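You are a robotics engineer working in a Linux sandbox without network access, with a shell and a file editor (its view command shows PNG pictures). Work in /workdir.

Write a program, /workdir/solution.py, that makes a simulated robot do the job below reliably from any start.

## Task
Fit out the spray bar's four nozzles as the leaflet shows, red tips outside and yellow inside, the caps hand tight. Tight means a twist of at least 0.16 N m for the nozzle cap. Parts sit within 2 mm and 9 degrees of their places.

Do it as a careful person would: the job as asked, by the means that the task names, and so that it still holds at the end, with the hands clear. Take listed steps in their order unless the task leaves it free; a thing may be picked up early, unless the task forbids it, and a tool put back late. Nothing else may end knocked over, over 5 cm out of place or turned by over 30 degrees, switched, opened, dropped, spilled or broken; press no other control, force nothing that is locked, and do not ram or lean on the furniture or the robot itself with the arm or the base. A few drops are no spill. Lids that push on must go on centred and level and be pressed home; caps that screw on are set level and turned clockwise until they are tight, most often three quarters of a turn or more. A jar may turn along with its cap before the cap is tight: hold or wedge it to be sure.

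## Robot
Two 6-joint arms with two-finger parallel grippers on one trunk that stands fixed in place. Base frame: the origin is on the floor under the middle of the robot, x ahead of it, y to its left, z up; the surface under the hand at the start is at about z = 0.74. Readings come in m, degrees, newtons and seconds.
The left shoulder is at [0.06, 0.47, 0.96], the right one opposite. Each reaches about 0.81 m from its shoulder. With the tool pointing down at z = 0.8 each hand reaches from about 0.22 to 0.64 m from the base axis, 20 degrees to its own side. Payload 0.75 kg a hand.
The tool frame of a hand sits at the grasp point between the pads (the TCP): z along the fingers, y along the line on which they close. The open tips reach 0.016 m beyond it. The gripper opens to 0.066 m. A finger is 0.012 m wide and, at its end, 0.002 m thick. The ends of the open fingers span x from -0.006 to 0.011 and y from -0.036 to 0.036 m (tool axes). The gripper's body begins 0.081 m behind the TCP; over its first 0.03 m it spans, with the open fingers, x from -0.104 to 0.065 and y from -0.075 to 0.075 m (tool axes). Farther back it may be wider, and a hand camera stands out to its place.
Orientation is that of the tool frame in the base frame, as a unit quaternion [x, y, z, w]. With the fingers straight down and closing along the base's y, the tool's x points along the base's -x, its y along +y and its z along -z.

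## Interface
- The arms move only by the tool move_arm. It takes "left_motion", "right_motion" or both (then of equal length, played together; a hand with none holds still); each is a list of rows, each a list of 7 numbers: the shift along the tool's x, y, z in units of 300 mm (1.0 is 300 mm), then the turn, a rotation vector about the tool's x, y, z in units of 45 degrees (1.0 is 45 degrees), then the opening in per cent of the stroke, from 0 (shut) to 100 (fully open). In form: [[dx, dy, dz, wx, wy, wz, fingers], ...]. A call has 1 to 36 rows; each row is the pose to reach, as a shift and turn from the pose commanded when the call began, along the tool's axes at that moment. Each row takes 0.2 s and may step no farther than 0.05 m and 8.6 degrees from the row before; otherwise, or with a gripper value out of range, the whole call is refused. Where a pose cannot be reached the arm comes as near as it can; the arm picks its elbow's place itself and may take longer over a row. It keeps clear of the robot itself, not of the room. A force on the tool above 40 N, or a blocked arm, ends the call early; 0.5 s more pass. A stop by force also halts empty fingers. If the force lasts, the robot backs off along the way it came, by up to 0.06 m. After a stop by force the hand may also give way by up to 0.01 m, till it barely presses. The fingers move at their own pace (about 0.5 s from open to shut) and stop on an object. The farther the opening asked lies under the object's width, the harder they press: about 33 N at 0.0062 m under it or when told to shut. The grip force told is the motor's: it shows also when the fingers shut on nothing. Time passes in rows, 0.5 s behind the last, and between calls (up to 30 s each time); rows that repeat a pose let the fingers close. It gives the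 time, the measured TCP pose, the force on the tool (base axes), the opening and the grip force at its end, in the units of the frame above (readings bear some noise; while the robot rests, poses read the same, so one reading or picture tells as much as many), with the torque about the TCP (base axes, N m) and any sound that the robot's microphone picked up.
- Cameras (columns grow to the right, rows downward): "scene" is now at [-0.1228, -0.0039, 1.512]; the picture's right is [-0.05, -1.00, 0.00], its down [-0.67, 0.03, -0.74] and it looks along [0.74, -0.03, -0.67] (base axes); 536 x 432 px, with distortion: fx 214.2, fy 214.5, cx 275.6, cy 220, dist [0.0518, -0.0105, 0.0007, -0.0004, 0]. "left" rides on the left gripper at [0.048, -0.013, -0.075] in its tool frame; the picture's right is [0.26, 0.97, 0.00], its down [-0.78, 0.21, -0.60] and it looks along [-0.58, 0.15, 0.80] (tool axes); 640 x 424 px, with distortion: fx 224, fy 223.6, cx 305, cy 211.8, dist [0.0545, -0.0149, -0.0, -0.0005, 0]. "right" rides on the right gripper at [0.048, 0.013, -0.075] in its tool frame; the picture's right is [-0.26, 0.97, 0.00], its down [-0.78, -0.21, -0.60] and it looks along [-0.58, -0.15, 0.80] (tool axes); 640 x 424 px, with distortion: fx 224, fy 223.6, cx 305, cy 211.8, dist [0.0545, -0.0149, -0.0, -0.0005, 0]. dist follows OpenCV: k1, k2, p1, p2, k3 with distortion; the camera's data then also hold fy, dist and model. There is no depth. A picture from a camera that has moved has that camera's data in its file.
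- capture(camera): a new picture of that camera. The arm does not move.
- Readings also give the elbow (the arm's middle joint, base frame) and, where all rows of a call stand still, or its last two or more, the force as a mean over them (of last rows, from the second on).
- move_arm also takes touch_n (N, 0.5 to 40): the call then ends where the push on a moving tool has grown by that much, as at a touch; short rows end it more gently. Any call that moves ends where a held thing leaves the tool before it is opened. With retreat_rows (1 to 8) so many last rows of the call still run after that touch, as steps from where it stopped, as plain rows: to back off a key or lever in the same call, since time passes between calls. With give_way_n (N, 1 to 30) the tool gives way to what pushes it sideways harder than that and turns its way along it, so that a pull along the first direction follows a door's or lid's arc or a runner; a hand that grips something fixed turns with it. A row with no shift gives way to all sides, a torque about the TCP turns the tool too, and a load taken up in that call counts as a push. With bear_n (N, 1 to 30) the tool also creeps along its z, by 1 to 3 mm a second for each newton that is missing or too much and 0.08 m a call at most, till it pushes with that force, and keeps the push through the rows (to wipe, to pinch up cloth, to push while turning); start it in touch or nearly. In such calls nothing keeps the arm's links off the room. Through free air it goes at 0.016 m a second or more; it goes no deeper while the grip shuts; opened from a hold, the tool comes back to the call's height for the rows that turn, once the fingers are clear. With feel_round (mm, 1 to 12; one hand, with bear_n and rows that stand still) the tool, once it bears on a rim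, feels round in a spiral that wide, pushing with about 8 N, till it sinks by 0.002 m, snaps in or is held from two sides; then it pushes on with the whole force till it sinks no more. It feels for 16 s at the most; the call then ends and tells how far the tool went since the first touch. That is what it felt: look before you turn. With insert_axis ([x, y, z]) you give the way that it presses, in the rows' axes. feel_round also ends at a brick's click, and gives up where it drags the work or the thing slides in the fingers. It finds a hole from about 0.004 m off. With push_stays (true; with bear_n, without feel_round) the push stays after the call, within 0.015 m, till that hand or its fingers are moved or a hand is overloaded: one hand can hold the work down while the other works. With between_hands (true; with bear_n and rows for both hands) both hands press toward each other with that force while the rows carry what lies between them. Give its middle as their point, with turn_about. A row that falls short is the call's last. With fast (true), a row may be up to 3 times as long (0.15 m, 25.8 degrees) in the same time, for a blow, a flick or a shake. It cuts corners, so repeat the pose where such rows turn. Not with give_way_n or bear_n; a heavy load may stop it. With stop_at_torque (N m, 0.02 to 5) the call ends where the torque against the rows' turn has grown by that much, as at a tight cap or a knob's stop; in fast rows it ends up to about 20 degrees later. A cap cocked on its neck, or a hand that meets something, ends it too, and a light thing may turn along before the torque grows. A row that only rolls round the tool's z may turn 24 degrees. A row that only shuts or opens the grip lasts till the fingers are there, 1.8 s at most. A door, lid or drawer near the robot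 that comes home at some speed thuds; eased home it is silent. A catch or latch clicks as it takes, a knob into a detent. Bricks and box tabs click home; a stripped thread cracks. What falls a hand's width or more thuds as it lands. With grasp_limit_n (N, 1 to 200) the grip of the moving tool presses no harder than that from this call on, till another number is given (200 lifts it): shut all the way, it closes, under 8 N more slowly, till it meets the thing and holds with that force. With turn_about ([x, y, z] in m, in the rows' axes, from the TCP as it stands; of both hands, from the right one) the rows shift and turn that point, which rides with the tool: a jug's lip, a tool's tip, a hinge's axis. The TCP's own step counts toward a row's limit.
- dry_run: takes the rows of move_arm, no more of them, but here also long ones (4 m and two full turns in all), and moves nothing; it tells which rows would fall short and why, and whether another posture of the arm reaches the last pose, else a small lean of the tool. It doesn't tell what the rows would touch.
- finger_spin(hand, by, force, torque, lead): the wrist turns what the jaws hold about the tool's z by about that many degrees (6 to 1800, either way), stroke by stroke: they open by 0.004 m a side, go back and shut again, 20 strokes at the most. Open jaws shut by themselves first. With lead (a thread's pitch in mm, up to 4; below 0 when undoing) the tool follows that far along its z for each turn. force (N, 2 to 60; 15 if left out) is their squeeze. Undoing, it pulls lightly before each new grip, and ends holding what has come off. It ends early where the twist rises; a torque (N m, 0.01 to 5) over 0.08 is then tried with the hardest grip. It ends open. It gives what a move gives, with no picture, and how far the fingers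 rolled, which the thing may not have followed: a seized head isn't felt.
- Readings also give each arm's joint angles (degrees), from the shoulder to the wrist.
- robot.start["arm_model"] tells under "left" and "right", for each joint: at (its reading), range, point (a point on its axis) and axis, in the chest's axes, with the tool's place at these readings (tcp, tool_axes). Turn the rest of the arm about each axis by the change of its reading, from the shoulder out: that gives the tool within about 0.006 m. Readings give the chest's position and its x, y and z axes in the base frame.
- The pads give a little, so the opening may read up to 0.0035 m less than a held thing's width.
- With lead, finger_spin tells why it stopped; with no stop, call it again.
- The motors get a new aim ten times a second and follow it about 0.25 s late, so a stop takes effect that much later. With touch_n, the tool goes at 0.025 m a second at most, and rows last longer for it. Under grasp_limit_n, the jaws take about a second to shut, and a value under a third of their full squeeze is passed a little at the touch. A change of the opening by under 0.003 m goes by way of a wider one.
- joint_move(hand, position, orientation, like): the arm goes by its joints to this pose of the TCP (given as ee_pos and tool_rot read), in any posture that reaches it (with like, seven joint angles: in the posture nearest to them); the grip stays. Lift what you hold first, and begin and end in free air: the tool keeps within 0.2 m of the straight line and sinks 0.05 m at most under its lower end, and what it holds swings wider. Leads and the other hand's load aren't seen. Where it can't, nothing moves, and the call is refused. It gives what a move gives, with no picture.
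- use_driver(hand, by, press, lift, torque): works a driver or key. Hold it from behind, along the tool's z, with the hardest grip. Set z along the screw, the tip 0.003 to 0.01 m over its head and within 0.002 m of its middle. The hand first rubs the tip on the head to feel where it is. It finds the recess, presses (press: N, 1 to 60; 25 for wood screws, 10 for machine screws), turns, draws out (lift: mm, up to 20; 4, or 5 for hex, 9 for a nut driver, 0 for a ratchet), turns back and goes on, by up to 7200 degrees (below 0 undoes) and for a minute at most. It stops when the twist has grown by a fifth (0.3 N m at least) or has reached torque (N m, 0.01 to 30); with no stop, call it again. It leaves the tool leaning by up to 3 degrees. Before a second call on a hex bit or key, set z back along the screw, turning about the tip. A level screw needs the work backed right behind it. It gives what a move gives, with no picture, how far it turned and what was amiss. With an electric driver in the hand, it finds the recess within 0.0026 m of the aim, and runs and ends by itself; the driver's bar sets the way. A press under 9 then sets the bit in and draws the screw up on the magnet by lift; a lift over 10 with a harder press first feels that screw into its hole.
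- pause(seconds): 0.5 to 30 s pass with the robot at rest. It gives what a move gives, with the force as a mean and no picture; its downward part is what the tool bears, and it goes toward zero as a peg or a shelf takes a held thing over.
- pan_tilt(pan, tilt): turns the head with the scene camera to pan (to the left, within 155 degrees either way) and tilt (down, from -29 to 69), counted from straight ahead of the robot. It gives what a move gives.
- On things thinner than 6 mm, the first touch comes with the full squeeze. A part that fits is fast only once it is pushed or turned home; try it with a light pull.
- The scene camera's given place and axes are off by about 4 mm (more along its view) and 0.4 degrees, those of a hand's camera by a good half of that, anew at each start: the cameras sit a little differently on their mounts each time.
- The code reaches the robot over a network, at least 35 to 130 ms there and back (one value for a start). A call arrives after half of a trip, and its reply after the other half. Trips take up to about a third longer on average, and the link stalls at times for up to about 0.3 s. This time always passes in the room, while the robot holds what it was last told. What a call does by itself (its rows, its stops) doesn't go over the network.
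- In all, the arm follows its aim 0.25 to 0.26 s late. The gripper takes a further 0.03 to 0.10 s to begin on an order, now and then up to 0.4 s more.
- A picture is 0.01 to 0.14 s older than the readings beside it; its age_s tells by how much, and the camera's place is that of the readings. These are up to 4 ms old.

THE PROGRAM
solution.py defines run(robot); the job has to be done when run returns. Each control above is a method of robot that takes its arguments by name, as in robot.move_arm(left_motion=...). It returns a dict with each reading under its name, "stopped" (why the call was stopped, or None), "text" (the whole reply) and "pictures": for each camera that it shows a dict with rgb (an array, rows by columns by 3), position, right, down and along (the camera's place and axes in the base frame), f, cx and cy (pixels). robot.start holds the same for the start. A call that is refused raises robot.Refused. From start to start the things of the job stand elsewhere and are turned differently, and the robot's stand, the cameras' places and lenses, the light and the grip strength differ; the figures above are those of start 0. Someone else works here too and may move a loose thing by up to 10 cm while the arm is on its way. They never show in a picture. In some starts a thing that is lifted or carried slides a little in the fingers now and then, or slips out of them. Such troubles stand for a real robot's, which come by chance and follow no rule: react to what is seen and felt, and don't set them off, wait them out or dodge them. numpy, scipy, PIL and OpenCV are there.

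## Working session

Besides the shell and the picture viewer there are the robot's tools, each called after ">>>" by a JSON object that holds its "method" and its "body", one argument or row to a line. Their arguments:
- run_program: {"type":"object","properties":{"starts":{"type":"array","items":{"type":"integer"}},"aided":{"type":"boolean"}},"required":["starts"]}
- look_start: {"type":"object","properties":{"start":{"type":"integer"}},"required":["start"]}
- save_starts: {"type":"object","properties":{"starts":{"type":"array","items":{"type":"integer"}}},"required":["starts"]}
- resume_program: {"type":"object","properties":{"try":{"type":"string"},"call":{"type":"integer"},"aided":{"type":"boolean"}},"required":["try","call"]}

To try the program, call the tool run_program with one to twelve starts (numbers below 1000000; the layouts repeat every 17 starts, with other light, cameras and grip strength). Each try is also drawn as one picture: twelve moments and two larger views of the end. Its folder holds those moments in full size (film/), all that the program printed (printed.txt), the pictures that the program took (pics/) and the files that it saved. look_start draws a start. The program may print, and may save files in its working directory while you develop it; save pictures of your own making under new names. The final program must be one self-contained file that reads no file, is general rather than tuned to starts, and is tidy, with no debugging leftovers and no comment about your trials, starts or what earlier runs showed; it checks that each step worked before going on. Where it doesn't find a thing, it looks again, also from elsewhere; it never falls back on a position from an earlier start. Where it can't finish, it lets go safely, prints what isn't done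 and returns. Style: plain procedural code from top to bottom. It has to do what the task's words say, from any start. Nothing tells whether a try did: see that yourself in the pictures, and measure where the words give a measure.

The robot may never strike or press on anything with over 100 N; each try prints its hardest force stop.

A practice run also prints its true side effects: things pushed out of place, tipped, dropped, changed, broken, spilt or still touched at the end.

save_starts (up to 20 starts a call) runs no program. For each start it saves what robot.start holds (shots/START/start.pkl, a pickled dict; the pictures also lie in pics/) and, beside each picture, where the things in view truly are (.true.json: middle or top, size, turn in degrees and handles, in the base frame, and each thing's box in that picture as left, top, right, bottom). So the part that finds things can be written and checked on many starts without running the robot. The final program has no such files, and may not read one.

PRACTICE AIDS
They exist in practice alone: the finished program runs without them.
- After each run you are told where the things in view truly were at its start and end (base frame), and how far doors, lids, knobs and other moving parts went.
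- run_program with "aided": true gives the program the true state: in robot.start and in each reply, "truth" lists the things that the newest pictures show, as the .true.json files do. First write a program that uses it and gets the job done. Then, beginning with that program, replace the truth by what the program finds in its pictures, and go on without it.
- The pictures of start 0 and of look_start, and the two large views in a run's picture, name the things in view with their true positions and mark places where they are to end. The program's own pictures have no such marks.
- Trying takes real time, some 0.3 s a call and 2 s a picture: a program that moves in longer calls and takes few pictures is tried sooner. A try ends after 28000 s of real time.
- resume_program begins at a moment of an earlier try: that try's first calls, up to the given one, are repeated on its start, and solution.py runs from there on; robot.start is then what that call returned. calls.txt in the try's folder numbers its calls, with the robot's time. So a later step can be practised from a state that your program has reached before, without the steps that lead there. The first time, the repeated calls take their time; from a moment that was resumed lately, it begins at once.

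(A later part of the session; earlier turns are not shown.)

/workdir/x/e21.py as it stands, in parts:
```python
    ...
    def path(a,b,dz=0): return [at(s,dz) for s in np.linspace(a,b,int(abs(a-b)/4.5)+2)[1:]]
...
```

View /workdir/v/b.png

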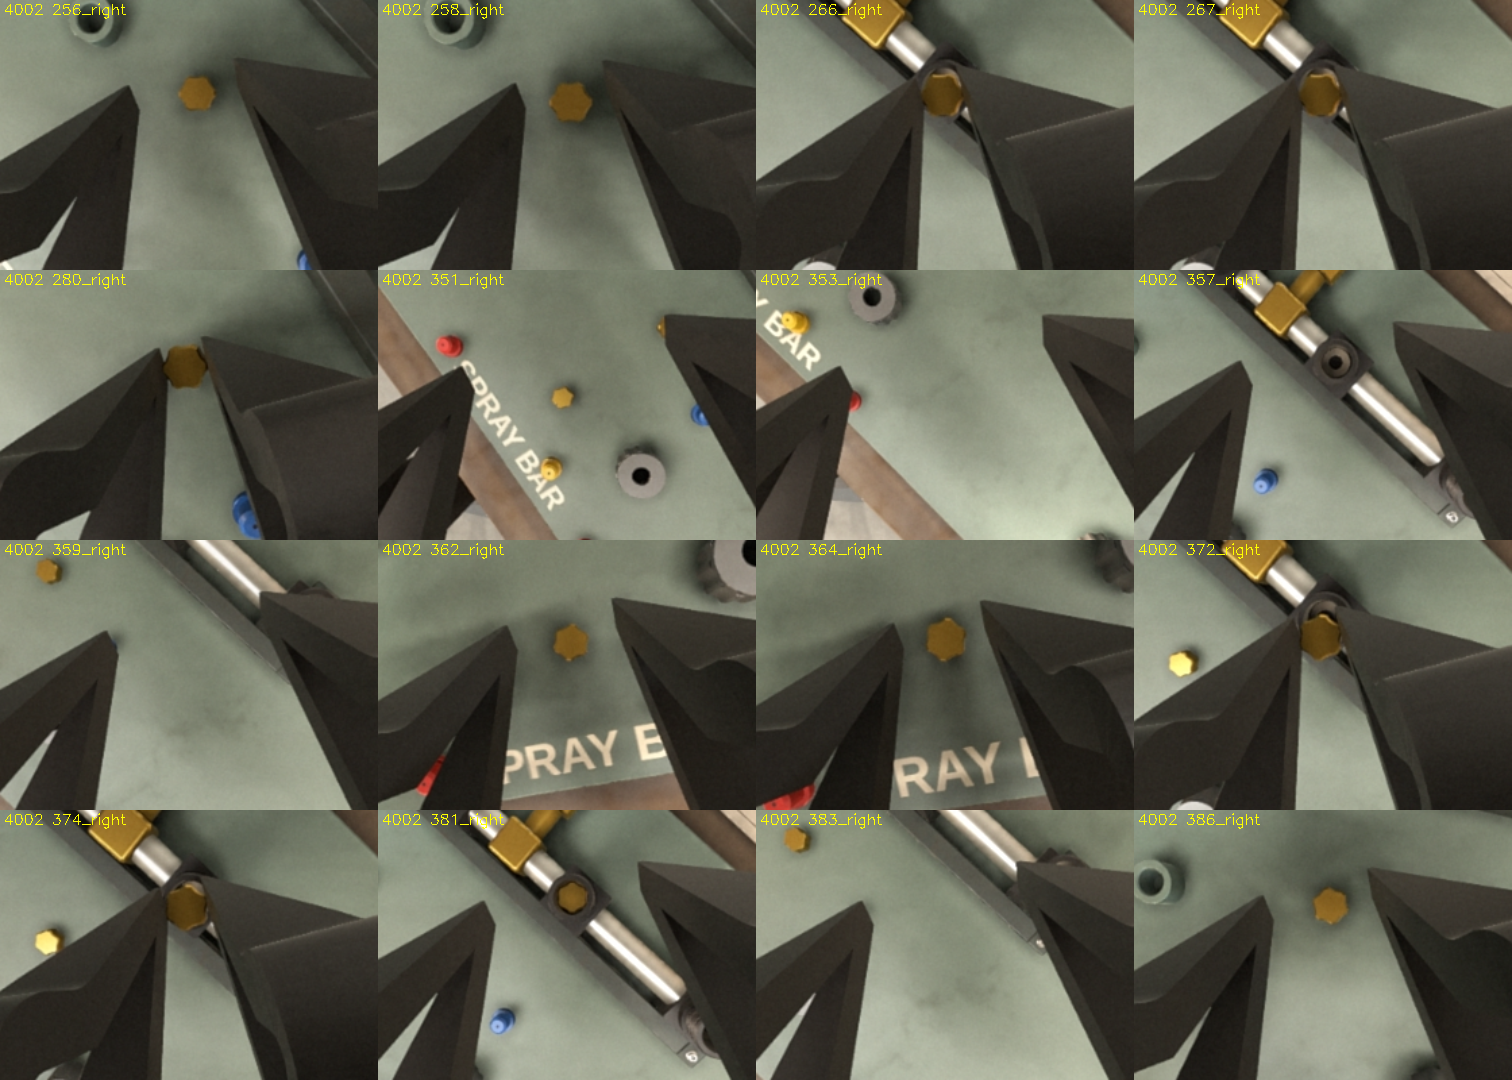

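```bash
cd /workdir && grep -n "in the way on a neck\|^def " solution.py | sed -n 1,140p; python3 - <<'E'
import json,numpy as np,cv2
for n in (256,258,266,267,280,362,364,372,374,386,388,396,398):
    c=json.load(open(f'runs/050_start4002/pics/{n}_right.json')); print(n,np.round(c['position'],4),np.round(c['along'],3))
out=[]
d='runs/050_start4005'
for n in (651,653,655,703,705,707,719,721):
    c=json.load(open(f'{d}/pics/{n}_left.json')); print(n,np.round(c['position'],4),np.round(c['along'],3),np.round(c['right'],3))
    im=cv2.resize(cv2.imread(f'{d}/pics/{n}_left.png')[110:310,170:450],(378,270)); cv2.putText(im,'4005 %d'%n,(3,14),0,0.5,(0,255,255),1); out.append(im)
cv2.imwrite('v/b.png',np.vstack([np.hstack(out[i:i+4]) for i in range(0,8,4)]))
E
```

```text
30:def unit(v):
34:def length(v):
38:def angle_between(a, b):
42:def azimuth(v):
46:def wrapped(degrees):
50:def rotation(vector):
54:def rotation_vector(matrix):
58:def turn(axis, degrees):
62:def pose(position=(0, 0, 0), axes=None):
70:def inverse(frame):
74:def apply(frame, points):
78:def shifted(frame, shift):
82:def squared_up(matrix):
89:def forward(arm, q):
102:def refine_joints(arm, tool, q):
116:def camera_pose(picture):
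121:def tool_pose(reply, hand):
126:def make_arm(start, hand):
147:def grip_pose(arm, q=None):
153:def true_camera(arm, q):
157:def hand_axes(heading, lean):
162:def bearing(arm, point):
166:def solve_joints(arm, grip):
182:def ease(arm, q):
209:def circle(radius, count=24):
214:def prism(corners, low, high, tone, place=np.eye(4), spacing=2.0):
233:def cylinder(radius, low, high, tone, place=np.eye(4)):
237:def box(x0, x1, y0, y1, low, high, tone, spacing=3.0):
241:def ring(radius, height, tone, place=np.eye(4), count=24):
251:def line(start, end, outward, tone):
258:def shape(*pieces):
270:def entry_along(solid, eye, rays):
280:def outline(model, eye):
360:def by_kind(strainer, core, tip, cap):
364:def on_finger(points, width, side):
368:def finger_edges(width):
380:def project(lens, points):
393:def pixels_of(view, points):
397:def sample(image, pixels):
402:def is_free(view, pixels):
410:def strongest(change, colour, steps, favour):
421:def match_edges(view, model, place, reach, screens=()):
460:def twist_rows(match, centre):
465:def robust_step(rows, offsets, clear, state, spread, tolerance):
476:def agreement(match, tolerance=1.0):
480:def joined(matches):
484:def fit_pose(views, model, place, spread, reaches, screens=()):
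505:def share_seen(match):
510:def best_fit(views, model, guesses, spread, reaches, screens=()):
525:def take_readings(world, reply):
533:def between(start, end, shift_step, turn_step):
541:def send(world, arm, aims, opening, **options):
566:def set_fingers(world, arm, opening, **options):
570:def lag(arm, q):
578:def drive(world, arm, path, opening=None, sinking=False, **options):
590:def steering(arm, point):
600:def nudge(world, arm, point, shifts):
608:def straight_path(arm, start, end, pace):
614:def glide(world, arm, grip, opening=None, pace=15.0):
618:def lift_off(world, arm):
622:def kept_clear(world, arm, q):
634:def raised(grip):
638:def reset_aim(world, arm):
651:def travel(world, arm, grip, opening=None):
670:def settle(world, arm, goal, point=np.zeros(3), tolerance=1.0):
684:def park(world, arm):
691:def make_way(world, arm):
699:def make_view(picture):
707:def mask_fingers(arm, view, margin=5):
716:def look(world, arm):
725:def find_board(world):
747:def calibrate_fingers(arm, views):
762:def arm_rows(arm, q, match):
770:def calibrate_arms(world, views):
804:def place_camera(world, view):
818:def sight(world, arm):
826:def viewpoint(arm, point, preferred, lean=30.0):
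837:def survey(world, arm):
875:def on_board(world, points):
879:def beyond_board(world, points):
883:def ground(world, points, margin=0.0):
888:def board_screen(world):
892:def depth_below(kind, axes):
897:def gap_under(world, kind, place):
904:def half_height(kind):
908:def tilt_of(place):
912:def colour_map(views, grid):
925:def spots(values, size, radius, least):
936:def resting_poses(kind, point, tilts):
943:def nearest_views(views, point, count):
948:def make_part(kind, place, score):
954:def identify(world, views, kinds, point):
976:def best_score_at(parts, point):
981:def find_parts(world, views):
1002:def take_stock(world):
1017:def views_around(world, arm, point, heading):
1034:def inspect(world, arm, part):
1055:def hand_pieces(width):
1059:def headroom(world, arm, grip, width):
1073:def obstacles(world, point, but=None):
1082:def clearance(grip, width, points):
1091:def reach_ease(arm, grip):
1096:def merit(world, arm, grip, width, points):
1104:def is_level(part):
1108:def lowest_corner(grip):
1112:def grasp_on(part, grasp):
1128:def lean_to_stand(part, heading, lean):
1134:def open_width(kind):
1138:def plan_grasp(world, arm, part, leans, shifts=(0,)):
1158:def neck_top(world, index):
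1162:def neck_heading(world, arm, index, lean):
1170:def fitting_leans(world, arm, kind, index):
1176:def free_spots(world, wanted):
1187:def plan_release(world, arm, kind, held, wanted, taker=None, leans=()):
1220:def refit_part(world, view, part):
1235:def in_hand(arm, view):
1252:def come_again(world, arm, grip):
1258:def pick(world, arm, part, grasp):
1289:def set_down(world, arm, wanted, taker=None, leans=()):
1306:def neck_in(world, view, index):
1315:def hide_load(arm, view, held):
1323:def hover(world, arm, index):
1350:def lower_in(world, arm, kind, top, foot):
1369:            raise RuntimeError("something is in the way on a neck")
1375:def insert(world, arm, index):
1395:def nearest_arm(world, point):
1399:def press_level(world, part, index):
1414:def shows_brass(view, neck):
1421:def judge_seat(views, neck, kind):
1445:def views_of_neck(world, index):
1457:def bar_tilt(world, views, suspicion):
1475:def screw_pose(centre, heading, lean):
1479:def heading_of(arm):
1483:def plan_strokes(arm, centre):
1494:def reach_around(world, index, shift=0.0):
1508:def grip_cap(world, arm, centre, middle, swing, lean, squeeze):
1527:def screw_on(world, index):
1541:def tighten(world, index):
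1560:def right_bar(world, index, way):
1577:def likelihood(world, part):
256 [0.495  0.0307 0.8868] [-0.119  0.02  -0.993]
258 [0.4972 0.0328 0.8708] [-0.115  0.024 -0.993]
266 [ 0.5882 -0.0275  0.9279] [-0.209 -0.099 -0.973]
267 [ 0.5882 -0.0275  0.9273] [-0.21  -0.1   -0.973]
280 [0.5034 0.011  0.8748] [-0.137 -0.044 -0.99 ]
362 [0.4021 0.0103 0.8885] [-0.043  0.156 -0.987]
364 [0.4013 0.0105 0.8699] [-0.044  0.162 -0.986]
372 [ 0.5828 -0.0292  0.926 ] [-0.195 -0.095 -0.976]
374 [ 0.5843 -0.0284  0.9272] [-0.181 -0.084 -0.98 ]
386 [0.4888 0.0079 0.8897] [-0.095  0.098 -0.991]
388 [0.4891 0.007  0.8717] [-0.092  0.103 -0.99 ]
396 [ 0.5847 -0.1208  0.9356] [-0.195 -0.059 -0.979]
398 [ 0.5852 -0.1197  0.9262] [-0.196 -0.058 -0.979]
651 [0.5395 0.12   0.9478] [-0.197  0.002 -0.98 ] [-0.76  -0.631  0.152]
653 [0.5084 0.1808 0.9492] [-0.199 -0.004 -0.98 ] [-0.759 -0.632  0.156]
655 [0.4686 0.0609 0.8903] [ 0.664  0.564 -0.49 ] [-0.678  0.731 -0.078]
703 [0.5391 0.1208 0.9494] [-0.2    0.001 -0.98 ] [-0.757 -0.635  0.154]
705 [0.5061 0.183  0.9485] [-0.198 -0.006 -0.98 ] [-0.759 -0.632  0.157]
707 [0.4695 0.0617 0.8886] [ 0.662  0.566 -0.491] [-0.68   0.729 -0.076]
719 [0.5268 0.1244 0.948 ] [-0.124 -0.106 -0.986] [ 0.025 -0.994  0.104]
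721 [0.459  0.1395 0.9488] [-0.119 -0.104 -0.988] [ 0.032 -0.994  0.101]
```

View /workdir/v/b.png

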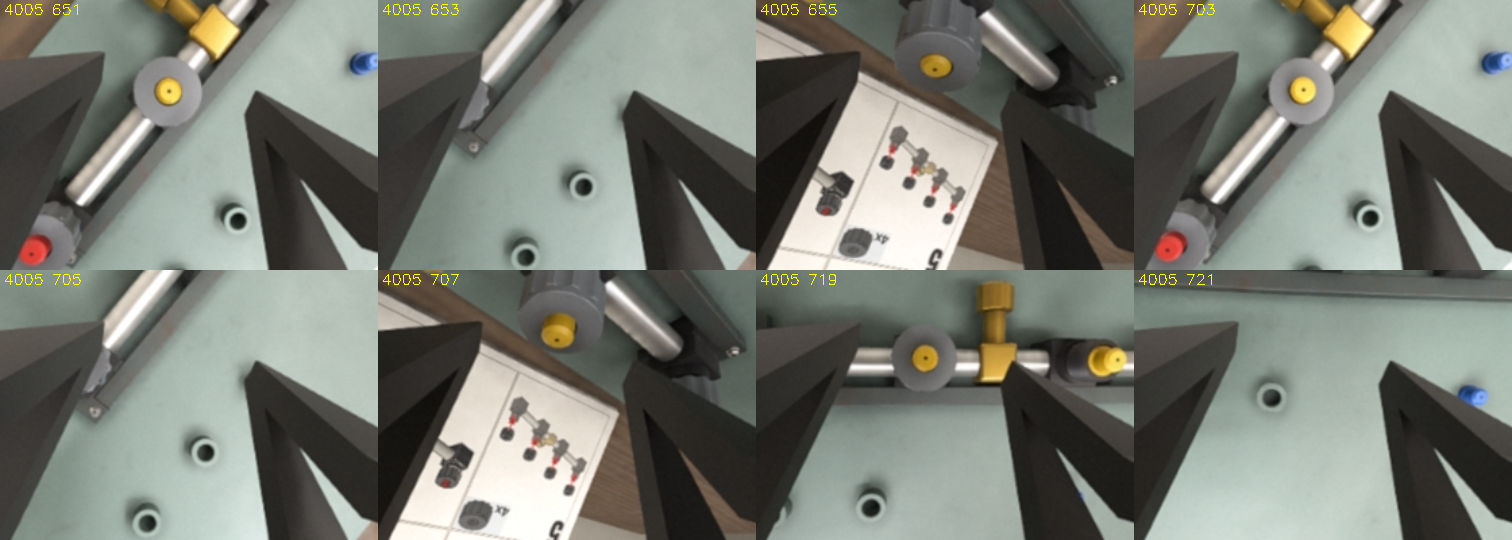

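```bash
cd /workdir && python3 - <<'E'
import glob,os
d='runs/050_start4002'
pics=sorted([os.path.basename(f) for f in glob.glob(d+'/pics/*.png') if not os.path.basename(f).startswith('000')],key=lambda f:int(f.split('_')[0]))
k=0
for l in open(d+'/calls.txt'):
    p=l.split()
    tag=''
    if p[-1]=='capture': tag=pics[k]; k+=1
    if p[0].isdigit() and 222<=int(p[0])<=258: print(l.strip(),tag)
E
sed -n 541,565p solution.py; sed -n 638,650p solution.py; sed -n 1289,1305p solution.py; sed -n 1350,1393p solution.py; tail -75 solution.py
```

```text
222 439.1 s capture 256_right.png
223 440.6 s move_arm 
224 440.7 s capture 258_right.png
225 442.0 s move_arm 
226 443.0 s move_arm 
227 443.8 s move_arm 
228 444.6 s move_arm 
229 446.0 s move_arm 
230 447.4 s move_arm 
231 449.9 s move_arm 
232 450.0 s capture 266_right.png
233 450.2 s capture 267_right.png
234 451.4 s move_arm 
235 452.2 s move_arm 
236 453.0 s move_arm 
237 455.4 s move_arm 
238 459.6 s move_arm 
239 460.4 s move_arm 
240 462.1 s move_arm 
241 462.9 s move_arm 
242 464.9 s move_arm 
243 465.8 s joint_move 
244 467.8 s move_arm 
245 467.9 s capture 280_right.png
246 469.3 s move_arm 
247 470.5 s move_arm 
248 471.6 s move_arm 
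249 473.4 s move_arm 
250 479.9 s move_arm 
251 480.0 s capture 287_scene.png
252 481.0 s joint_move 
253 488.9 s move_arm 
254 491.9 s move_arm 
255 492.0 s capture 291_left.png
256 495.1 s move_arm 
257 495.2 s capture 293_left.png
258 497.2 s move_arm 
def send(world, arm, aims, opening, **options):
    """Command these tool poses, one after the other; tells whether the twist stopped the arm."""
    arm["opening"] = arm["opening"] if opening is None else float(opening)
    aims = [aim for ends in zip([arm["aim"], *aims], aims) for aim in between(*ends, 48, 0.145)]
    for first in range(0, len(aims), 36):
        batch = aims[first:first + 36]
        rows = [[*(step[:3, 3] / 300).round(8).tolist(),
                 *(np.degrees(rotation_vector(step[:3, :3])) / 45).round(8).tolist(),
                 100 * arm["opening"] / STROKE] for step in inverse(arm["aim"]) @ np.array(batch)]
        reply = world["robot"].move_arm(**{arm["hand"] + "_motion": rows}, **options)
        take_readings(world, reply)
        arm["aim"] = batch[-1]
        hindrance = reply["stopped"] or next((key for key in reply if "out of reach" in key), None)
        if hindrance:
            for each in world["arms"].values():
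                each["way"], each["aim_known"] = np.zeros(6), False
                each["aim"] = forward(each, each["q"] + lag(each, each["q"]))[0]
            if "torque grew" in hindrance:
                return True
            fingers_only = not np.array(rows)[:, :6].any()
            if reply["stopped"] or not fingers_only:
                raise RuntimeError(f"the robot reports: {hindrance}")
    return False


def reset_aim(world, arm):
    """Rise into free air, and give the arm an aim that is known exactly."""
    if grip_pose(arm)[2, 3] < CLEAR_HEIGHT:
        glide(world, arm, shifted(raised(grip_pose(arm)), 10 * Z))
    aim = forward(arm, arm["q"] + lag(arm, arm["q"]))[0]
    reply = world["robot"].joint_move(
        hand=arm["hand"], position=(aim[:3, 3] / 1000).tolist(),
        orientation=Rotation.from_matrix(aim[:3, :3]).as_quat().tolist(),
        like=np.degrees(np.insert(arm["q"], 2, 0.0)).tolist())
    arm["aim"], arm["aim_known"] = aim, True
    take_readings(world, reply)


def set_down(world, arm, wanted, taker=None, leans=()):
    """Put the held part on a free spot of the board."""
    kind, held = arm["load"]
    grip, part = plan_release(world, arm, kind, held, wanted, taker, leans)
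    travel(world, arm, shifted(grip, 12 * Z))
    view = sight(world, arm)
    place = grip @ in_hand(arm, view)
    gap = place[2, 3] - depth_below(kind, place[:3, :3]) - ground(world, place[:3, 3])
    grip = view["to_arm"] @ shifted(grip, np.clip(-gap, 0, 4) * Z)
    error = settle(world, arm, grip[:3, 3], tolerance=3)
    part["place"][:2, 3] = place[:2, 3] - error[:2]
    set_fingers(world, arm, open_width(kind))
    arm["load"] = None
    world["parts"].append(part)
    glide(world, arm, shifted(grip, 26 * Z), pace=5)


def lower_in(world, arm, kind, top, foot):
    """Lower the held part, circling lightly if it meets the rim; tells whether it went in.

    A slanted part dips its front edge into the bore first, and then slides ahead till it drops.
    """
    ahead = unit(grip_pose(arm)[:3, 2] * (1, 1, 0))
    axes = np.array([ahead, np.cross(Z, ahead), Z])
    depth = half_height(kind) - SEATS[kind]
    if kind in INNER_PARTS:
        depth = lowest_corner(grip_pose(arm)) - apply(grip_pose(arm), foot)[2]
    slide = -0.11 * SLANT[kind]
    for radius, slack in ((0, 1.8), (1.0, 2.3), (1.8, 2.8)):
        if radius:
            way = [(*offset, -depth - 2) for offset in [*circle(radius, 8)] * 2 + [(0, 0)] * 2]
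        else:
            way = np.linspace((-slide, 0, 1.5), (slide, 0, -depth - 1), 7 + int(depth / 2))
        nudge(world, arm, foot, top - apply(grip_pose(arm), foot) + way @ axes)
        left = apply(grip_pose(arm), foot)[2] - top[2] + depth
        if left > depth + 3:
            raise RuntimeError("something is in the way on a neck")
        if left < slack + (kind == "strainer"):
            return True
    return False


def insert(world, arm, index):
    """Bring the held part into or onto a neck, and let go of it once it has gone in.

    Fingers that rest on the rim open just wider than the neck, so as not to lift or drag it.
    """
    kind = arm["load"][0]
    for _ in range(3):
        top, foot = hover(world, arm, index)
        if top is None:
            break
        above = shifted(grip_pose(arm), 8 * Z)
        if lower_in(world, arm, kind, top, foot):
            set_fingers(world, arm, arm["width"] + 5)
            arm["load"] = None
            glide(world, arm, above, 23 if kind in INNER_PARTS else 45, pace=5)
            return True
        glide(world, arm, above, pace=4)
    return False

            restand(world, part, index)
        return False
    if kind != "cap" or world["tight"]:
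        return True
    progress = (part["sunk"] / THREAD_DEPTH + min(world["turned"] / THREAD_TURN, 1)) / 2
    seems_home = world["stops"] > 0 and progress > 0.85 - 0.1 * world["stops"]
    world["tight"] = seems_home and tighten(world, index)
    if not world["tight"]:
        screw_on(world, index)
    return False


def clear_hands(world):
    """Put down what is still held, and open the fingers."""
    for arm in world["arms"].values():
        if arm["load"]:
            set_fingers(world, arm, 0)
        if arm["load"] and arm["width"] > 6:
            set_down(world, arm, grip_pose(arm)[:3, 3])
        elif arm["opening"] == 0:
            set_fingers(world, arm, arm["width"] + 12)
        arm["load"] = None


def do_step(world, kind, index, count):
    """Work on a neck till its next part sits; after a mishap the table is looked over anew."""
    world.update(neck_visited=False, turned=0.0, stops=0, tight=False, core_checks=0)
    mishaps = 0
    for _ in range(24):
        try:
            if not world["surveyed"]:
                clear_hands(world)
                take_stock(world)
                world["surveyed"] = True
            if not world["neck_visited"]:
                bring_part(world, kind, index, count)
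            if world["neck_visited"] and check_neck(world, kind, index):
                return True
        except (RuntimeError, np.linalg.LinAlgError, world["robot"].Refused) as trouble:
            print(f"Trouble at nozzle {index + 1}: {trouble}.")
            world["surveyed"] = False
            mishaps += 1
            if mishaps > 7:
                break
    return False


def work(world):
    for number, (kind, index) in enumerate(STEPS):
        if not do_step(world, kind, index, sum(other == kind for other, _ in STEPS[number:])):
            return
        world["done"] += 1


def withdraw(world):
    """Put down what is held, and take both hands away from the work."""
    for _ in range(3):
        try:
            clear_hands(world)
            return make_way(world, None)
        except (RuntimeError, world["robot"].Refused) as trouble:
            print(f"The hands are not yet clear, as {trouble}.")


def run(robot):
    world = {"robot": robot, "arms": {hand: make_arm(robot.start, hand) for hand in HANDS},
             "board": None, "parts": [], "surveys": 0, "surveyed": False, "done": 0}
    work(world)
    withdraw(world)
    for kind, index in STEPS[world["done"]:]:
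        print(f"Not done: the {kind} of nozzle {index + 1} from the left.")
    if world["done"] == len(STEPS):
        print("All four nozzles are fitted out, and their caps are tight.")
```

View /workdir/runs/050_start4002/film.png

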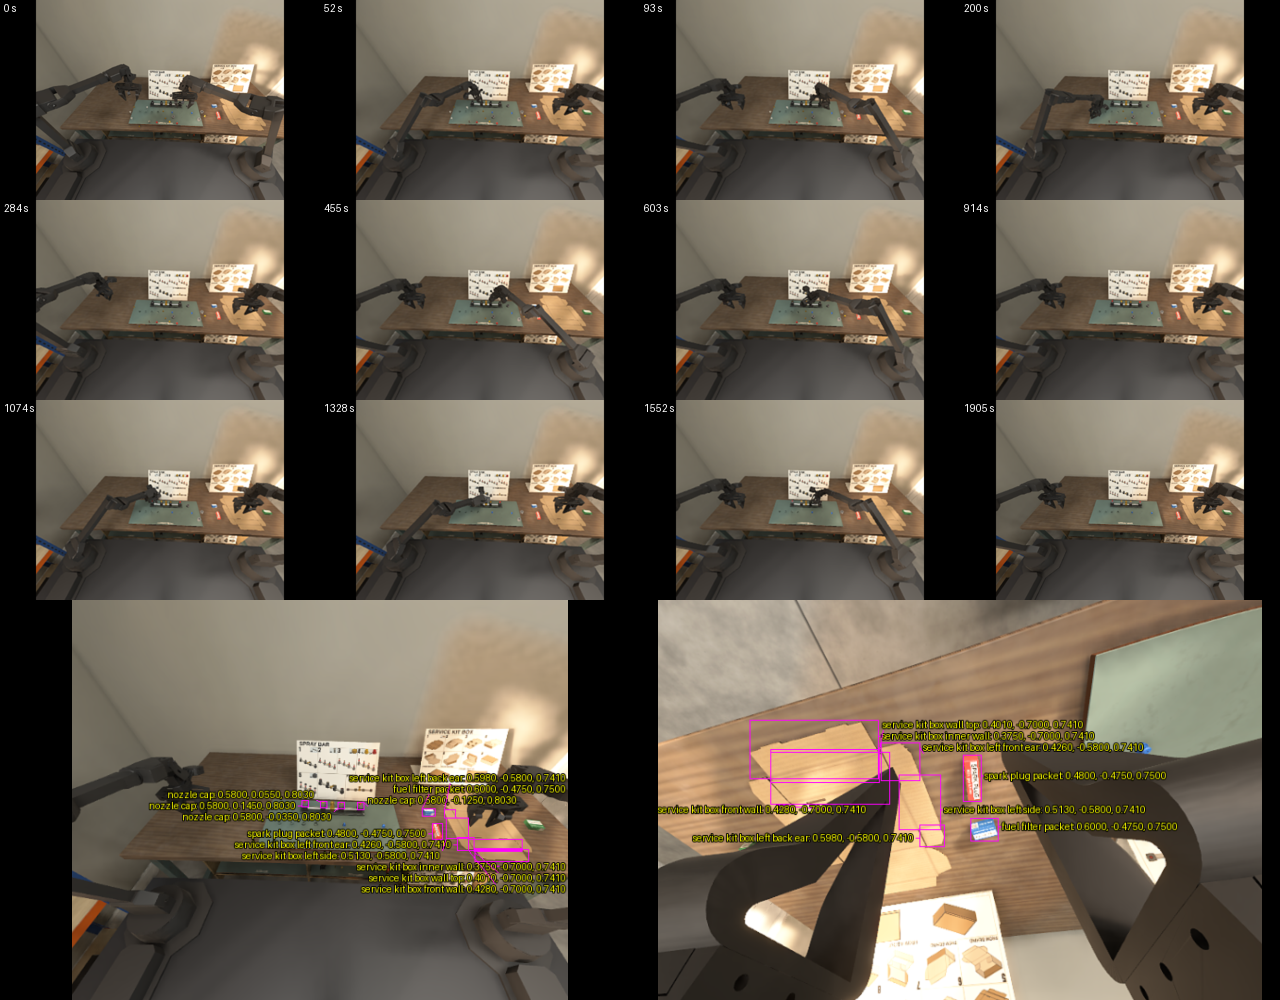

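```bash
cd /workdir && cmp solution.py old/solution_049.py && sed -n 618,621p solution.py && sed -n 634,669p solution.py && cat > solution.py <<'E'
def run(robot):
    s = robot.start
    print({k: v for k, v in s.items() if k.startswith("right") or k in ("stopped", "time")})
    r = robot.capture(camera="right")
    for t in r.get("truth", []):
        if any(w in str(t) for w in ("core", "bar", "strainer")):
            print(t)
    r = robot.pause(seconds=1)
    print({k: v for k, v in r.items() if k.startswith("right") or k in ("stopped", "time")})
E
```

```text
def lift_off(world, arm):
    glide(world, arm, shifted(grip_pose(arm), 22 * Z), pace=4.5)


def raised(grip):
    return shifted(grip, max(0.0, CLEAR_HEIGHT - grip[2, 3]) * Z)


def reset_aim(world, arm):
    """Rise into free air, and give the arm an aim that is known exactly."""
    if grip_pose(arm)[2, 3] < CLEAR_HEIGHT:
        glide(world, arm, shifted(raised(grip_pose(arm)), 10 * Z))
    aim = forward(arm, arm["q"] + lag(arm, arm["q"]))[0]
    reply = world["robot"].joint_move(
        hand=arm["hand"], position=(aim[:3, 3] / 1000).tolist(),
        orientation=Rotation.from_matrix(aim[:3, :3]).as_quat().tolist(),
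        like=np.degrees(np.insert(arm["q"], 2, 0.0)).tolist())
    arm["aim"], arm["aim_known"] = aim, True
    take_readings(world, reply)


def travel(world, arm, grip, opening=None):
    """Go up, over everything on the board, and straight down to this pose."""
    if solve_joints(arm, grip) is None:
        raise RuntimeError(f"a pose is out of the {arm['hand']} arm's reach")
    if not arm["aim_known"]:
        reset_aim(world, arm)
    here, arm["sag"] = grip_pose(arm), 0.0
    rise = straight_path(arm, here, raised(here), 20)
    descent = straight_path(arm, grip, raised(grip), 20)[::-1]
    change = descent[0] - rise[-1]
    ways = [kept_clear(world, arm, rise[-1] + part * change) for part in np.linspace(0, 1, 13)]
    steps = [inverse(forward(arm, a)[0]) @ forward(arm, b)[0] for a, b in zip(ways, ways[1:])]
    sizes = [(length(step[:3, 3]), length(rotation_vector(step[:3, :3]))) for step in steps]
    rows = np.cumsum([0] + [max(shift / 28, swing / 0.09) for shift, swing in sizes])
    marks = np.linspace(0, rows[-1], int(rows[-1]) + 2)[1:-1]
    over = np.transpose([np.interp(marks, rows, joint) for joint in np.transpose(ways)])
    drive(world, arm, [*rise, *over, *descent, solve_joints(arm, grip)], opening)
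```

>>> {"method": "resume_program", "body": {
  "try": "050_start4002",
  "call": 238,
  "aided": true
}}

```text
start 4002: the program ran to its end; ended at 461 s after 2 calls; force stops 0; side effects: bar core1 is still touched; picture: runs/051_start4002/film.png
truly, at the start (base frame, m): nozzle strainer middle [0.48, 0.346, 0.752], turned 98.0 degrees; swirl core middle [0.42, 0.011, 0.758], turned 33.0 degrees; red spray tip middle [0.37, -0.09, 0.761], turned 18.0 degrees; nozzle strainer middle [0.371, 0.149, 0.766], turned 126.0 degrees; nozzle strainer middle [0.398, 0.309, 0.766], turned 160.0 degrees; swirl core middle [0.544, 0.326, 0.758], turned -88.0 degrees; yellow spray tip middle [0.384, -0.026, 0.761], turned -114.0 degrees; nozzle strainer middle [0.532, 0.193, 0.766], turned 164.0 degrees; swirl core middle [0.338, 0.232, 0.744], turned 26.0 degrees; red spray tip middle [0.375, 0.085, 0.761], turned 48.0 degrees; nozzle cap middle [0.515, -0.334, 0.749], turned -174.0 degrees; nozzle cap middle [0.579, -0.209, 0.763], turned -114.0 degrees; nozzle cap middle [0.435, -0.059, 0.763], turned -154.0 degrees; nozzle cap middle [0.418, -0.286, 0.763], turned 91.0 degrees; blue spray tip middle [0.49, -0.05, 0.761], turned -90.0 degrees; blue spray tip middle [0.49, -0.234, 0.761], turned -90.0 degrees
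truly, at the end (base frame, m): nozzle strainer middle [0.58, 0.146, 0.784], turned -138.0 degrees; swirl core middle [0.42, 0.011, 0.758], turned 33.0 degrees; red spray tip middle [0.37, -0.09, 0.761], turned 18.0 degrees; nozzle strainer middle [0.58, -0.124, 0.784], turned 121.0 degrees; swirl core middle [0.586, -0.031, 0.847], turned 9.0 degrees; nozzle strainer middle [0.58, 0.056, 0.784], turned 27.0 degrees; swirl core middle [0.58, 0.146, 0.8], turned -24.0 degrees; yellow spray tip middle [0.384, -0.026, 0.761], turned -114.0 degrees; nozzle strainer middle [0.58, -0.034, 0.784], turned -118.0 degrees; swirl core middle [0.58, 0.055, 0.8], turned 177.0 degrees; red spray tip middle [0.375, 0.085, 0.761], turned 48.0 degrees; nozzle cap middle [0.515, -0.334, 0.749], turned -174.0 degrees; nozzle cap middle [0.579, -0.209, 0.763], turned -114.0 degrees; nozzle cap middle [0.435, -0.059, 0.763], turned -154.0 degrees; nozzle cap middle [0.418, -0.286, 0.763], turned 91.0 degrees; spray bar pipe middle [0.595, 0.01, 0.781], turned -90.0 degrees
truly, parts that move: service kit box left front ear turns from 90 (shut) to 0 (open) degrees: -0 at the start, -0 to -0 on the way, -0 at the end
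{'stopped': None, 'time': 459.6, 'right_ee_pos': [0.5813, -0.0272, 0.8658], 'right_tool_rot': [0.855, 0.466, 0.207, -0.09], 'right_wrist_force': [-10.2, -8.0, 6.2], 'right_ft_torque': [-0.11, 0.07, 0.03], 'right_grip_width': 0.0137, 'right_grasp_force': 19.4, 'right_joint angles': [38.6, 66.1, 0.0, 20.4, 6.4, 68.0, 160.3], 'right_elbow': [0.2929, -0.2841, 1.0271], "right joints allow a turn about the tool's z of": [10.0, -330.0]}
{'name': 'nozzle strainer', 'centre': [0.58, 0.146, 0.784], 'size': [0.015, 0.015, 0.024], 'yaw': -138.0, 'tilt': 0, 'foot_top_z': [0.772, 0.796]}
{'name': 'swirl core', 'centre': [0.42, 0.011, 0.758], 'size': [0.015, 0.015, 0.008], 'yaw': 33.0, 'tilt': 0, 'foot_top_z': [0.754, 0.762]}
{'name': 'nozzle strainer', 'centre': [0.58, -0.124, 0.784], 'size': [0.015, 0.015, 0.024], 'yaw': 121.0, 'tilt': 0, 'foot_top_z': [0.772, 0.796]}
{'name': 'swirl core', 'centre': [0.586, -0.031, 0.847], 'size': [0.015, 0.015, 0.008], 'yaw': 9.0, 'tilt': 1, 'foot_top_z': [0.843, 0.851]}
{'name': 'nozzle strainer', 'centre': [0.58, 0.056, 0.784], 'size': [0.015, 0.015, 0.024], 'yaw': 27.0, 'tilt': 0, 'foot_top_z': [0.772, 0.796]}
{'name': 'swirl core', 'centre': [0.58, 0.146, 0.8], 'size': [0.015, 0.015, 0.008], 'yaw': -24.0, 'tilt': 0, 'foot_top_z': [0.796, 0.804]}
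{'name': 'nozzle strainer', 'centre': [0.58, -0.034, 0.784], 'size': [0.015, 0.015, 0.024], 'yaw': -118.0, 'tilt': 0, 'foot_top_z': [0.772, 0.796]}
{'name': 'swirl core', 'centre': [0.58, 0.055, 0.8], 'size': [0.015, 0.015, 0.008], 'yaw': 177.0, 'tilt': 0, 'foot_top_z': [0.796, 0.804]}
{'name': 'spray bar pipe', 'centre': [0.595, 0.01, 0.781], 'size': [0.298, 0.058, 0.055], 'yaw': -90.0, 'tilt': 0, 'foot_top_z': [0.754, 0.809]}
{'stopped': None, 'time': 461.4, 'right_ee_pos': [0.5812, -0.0273, 0.8654], 'right_tool_rot': [0.855, 0.467, 0.207, -0.091], 'right_wrist_force': [-10.5, -8.6, 6.5], 'right_mean force': [-10.5, -8.45, 6.39], 'right_ft_torque': [-0.11, 0.05, 0.06], 'right_grip_width': 0.0137, 'right_grasp_force': 18.6, 'right_joint angles': [38.6, 66.1, 0.0, 20.5, 6.4, 68.0, 160.3], 'right_elbow': [0.2929, -0.2841, 1.0271]}
```

>>> {"method": "resume_program", "body": {
  "try": "050_start4002",
  "call": 240,
  "aided": true
}}

```text
start 4002: the program ran to its end; ended at 464 s after 2 calls; force stops 1, the hardest at 40 N; side effects: bar core1 is still touched; picture: runs/052_start4002/film.png
truly, at the start (base frame, m): nozzle strainer middle [0.48, 0.346, 0.752], turned 98.0 degrees; swirl core middle [0.42, 0.011, 0.758], turned 33.0 degrees; red spray tip middle [0.37, -0.09, 0.761], turned 18.0 degrees; nozzle strainer middle [0.371, 0.149, 0.766], turned 126.0 degrees; nozzle strainer middle [0.398, 0.309, 0.766], turned 160.0 degrees; swirl core middle [0.544, 0.326, 0.758], turned -88.0 degrees; yellow spray tip middle [0.384, -0.026, 0.761], turned -114.0 degrees; nozzle strainer middle [0.532, 0.193, 0.766], turned 164.0 degrees; swirl core middle [0.338, 0.232, 0.744], turned 26.0 degrees; red spray tip middle [0.375,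 0.085, 0.761], turned 48.0 degrees; nozzle cap middle [0.515, -0.334, 0.749], turned -174.0 degrees; nozzle cap middle [0.579, -0.209, 0.763], turned -114.0 degrees; nozzle cap middle [0.435, -0.059, 0.763], turned -154.0 degrees; nozzle cap middle [0.418, -0.286, 0.763], turned 91.0 degrees; blue spray tip middle [0.49, -0.05, 0.761], turned -90.0 degrees; blue spray tip middle [0.49, -0.234, 0.761], turned -90.0 degrees
truly, at the end (base frame, m): swirl core middle [0.531, -0.012, 0.764], turned 17.0 degrees; nozzle strainer middle [0.58, -0.034, 0.784], turned -118.0 degrees; red spray tip middle [0.375, 0.085, 0.761], turned 48.0 degrees; nozzle cap middle [0.515, -0.334, 0.749], turned -174.0 degrees; nozzle cap middle [0.579, -0.209, 0.763], turned -114.0 degrees; nozzle cap middle [0.435, -0.059, 0.763], turned -154.0 degrees; nozzle cap middle [0.418, -0.286, 0.763], turned 91.0 degrees; spray bar board middle [0.505, 0.01, 0.752], turned -90.0 degrees; blue spray tip middle [0.49, -0.05, 0.761], turned -90.0 degrees; spray bar pipe middle [0.595, 0.01, 0.781], turned -90.0 degrees; spray bar leaflet middle [0.774, -0.008, 0.873], turned -91.0 degrees
{'stopped': 'stopped in row 5 (right hand): the force on the tool passed its limit at 40 N (the readings are from after the stop); the commanded pose is now the measured one', 'time': 462.1, 'right_ee_pos': [0.5233, -0.0119, 0.7736], 'right_tool_rot': [0.83, 0.527, 0.15, -0.105], 'right_wrist_force': [7.6, 6.5, -3.7], 'right_ft_torque': [-0.01, 0.14, 0.04], 'right_grip_width': 0.0137, 'right_grasp_force': 19.5, 'right_joint angles': [42.0, 64.2, 0.0, 40.6, 10.7, 56.5, 152.7], 'right_elbow': [0.2799, -0.2721, 1.0371], "right joints allow a turn about the tool's z of": [20.0, -320.0]}
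{'name': 'swirl core', 'centre': [0.545, 0.0, 0.791], 'size': [0.015, 0.015, 0.008], 'yaw': 17.0, 'tilt': 2, 'foot_top_z': [0.786, 0.795]}
{'name': 'nozzle strainer', 'centre': [0.58, -0.034, 0.784], 'size': [0.015, 0.015, 0.024], 'yaw': -118.0, 'tilt': 0, 'foot_top_z': [0.772, 0.796]}
{'name': 'swirl core', 'centre': [0.58, 0.055, 0.8], 'size': [0.015, 0.015, 0.008], 'yaw': 177.0, 'tilt': 0, 'foot_top_z': [0.796, 0.804]}
{'name': 'spray bar pipe', 'centre': [0.595, 0.01, 0.781], 'size': [0.298, 0.058, 0.055], 'yaw': -90.0, 'tilt': 0, 'foot_top_z': [0.754, 0.809]}
{'name': 'spray bar board', 'centre': [0.505, 0.01, 0.752], 'size': [0.64, 0.3, 0.025], 'yaw': -90.0, 'tilt': 0, 'foot_top_z': [0.74, 0.765]}
{'name': 'spray bar leaflet', 'centre': [0.774, -0.008, 0.873], 'size': [0.42, 0.193, 0.265], 'yaw': -91.0, 'tilt': 0, 'foot_top_z': [0.74, 1.005]}
{'stopped': None, 'time': 463.8, 'right_ee_pos': [0.525, -0.0108, 0.7785], 'right_tool_rot': [0.829, 0.527, 0.154, -0.105], 'right_wrist_force': [3.5, 2.7, -3.3], 'right_mean force': [8.45, 7.27, -2.66], 'right_ft_torque': [0.02, -0.02, -0.01], 'right_grip_width': 0.0137, 'right_grasp_force': 19.4, 'right_joint angles': [41.9, 63.9, 0.0, 40.5, 10.6, 56.3, 152.7], 'right_elbow': [0.28, -0.2719, 1.0391]}
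```

```bash
cd /workdir && cp old/solution_049.py solution.py && cmp solution.py runs/050_start4002/solution.py && echo restored; ls -d runs/05*; ls runs/051*/pics runs/052*/pics
```

```text
restored
runs/050_start3021
runs/050_start3022
runs/050_start3023
runs/050_start3024
runs/050_start3025
runs/050_start4001
runs/050_start4002
runs/050_start4003
runs/050_start4004
runs/050_start4005
runs/051_start4002
runs/052_start4002
runs/051_start4002/pics:
275_right.json
275_right.png

runs/052_start4002/pics:
278_right.json
278_right.png
```

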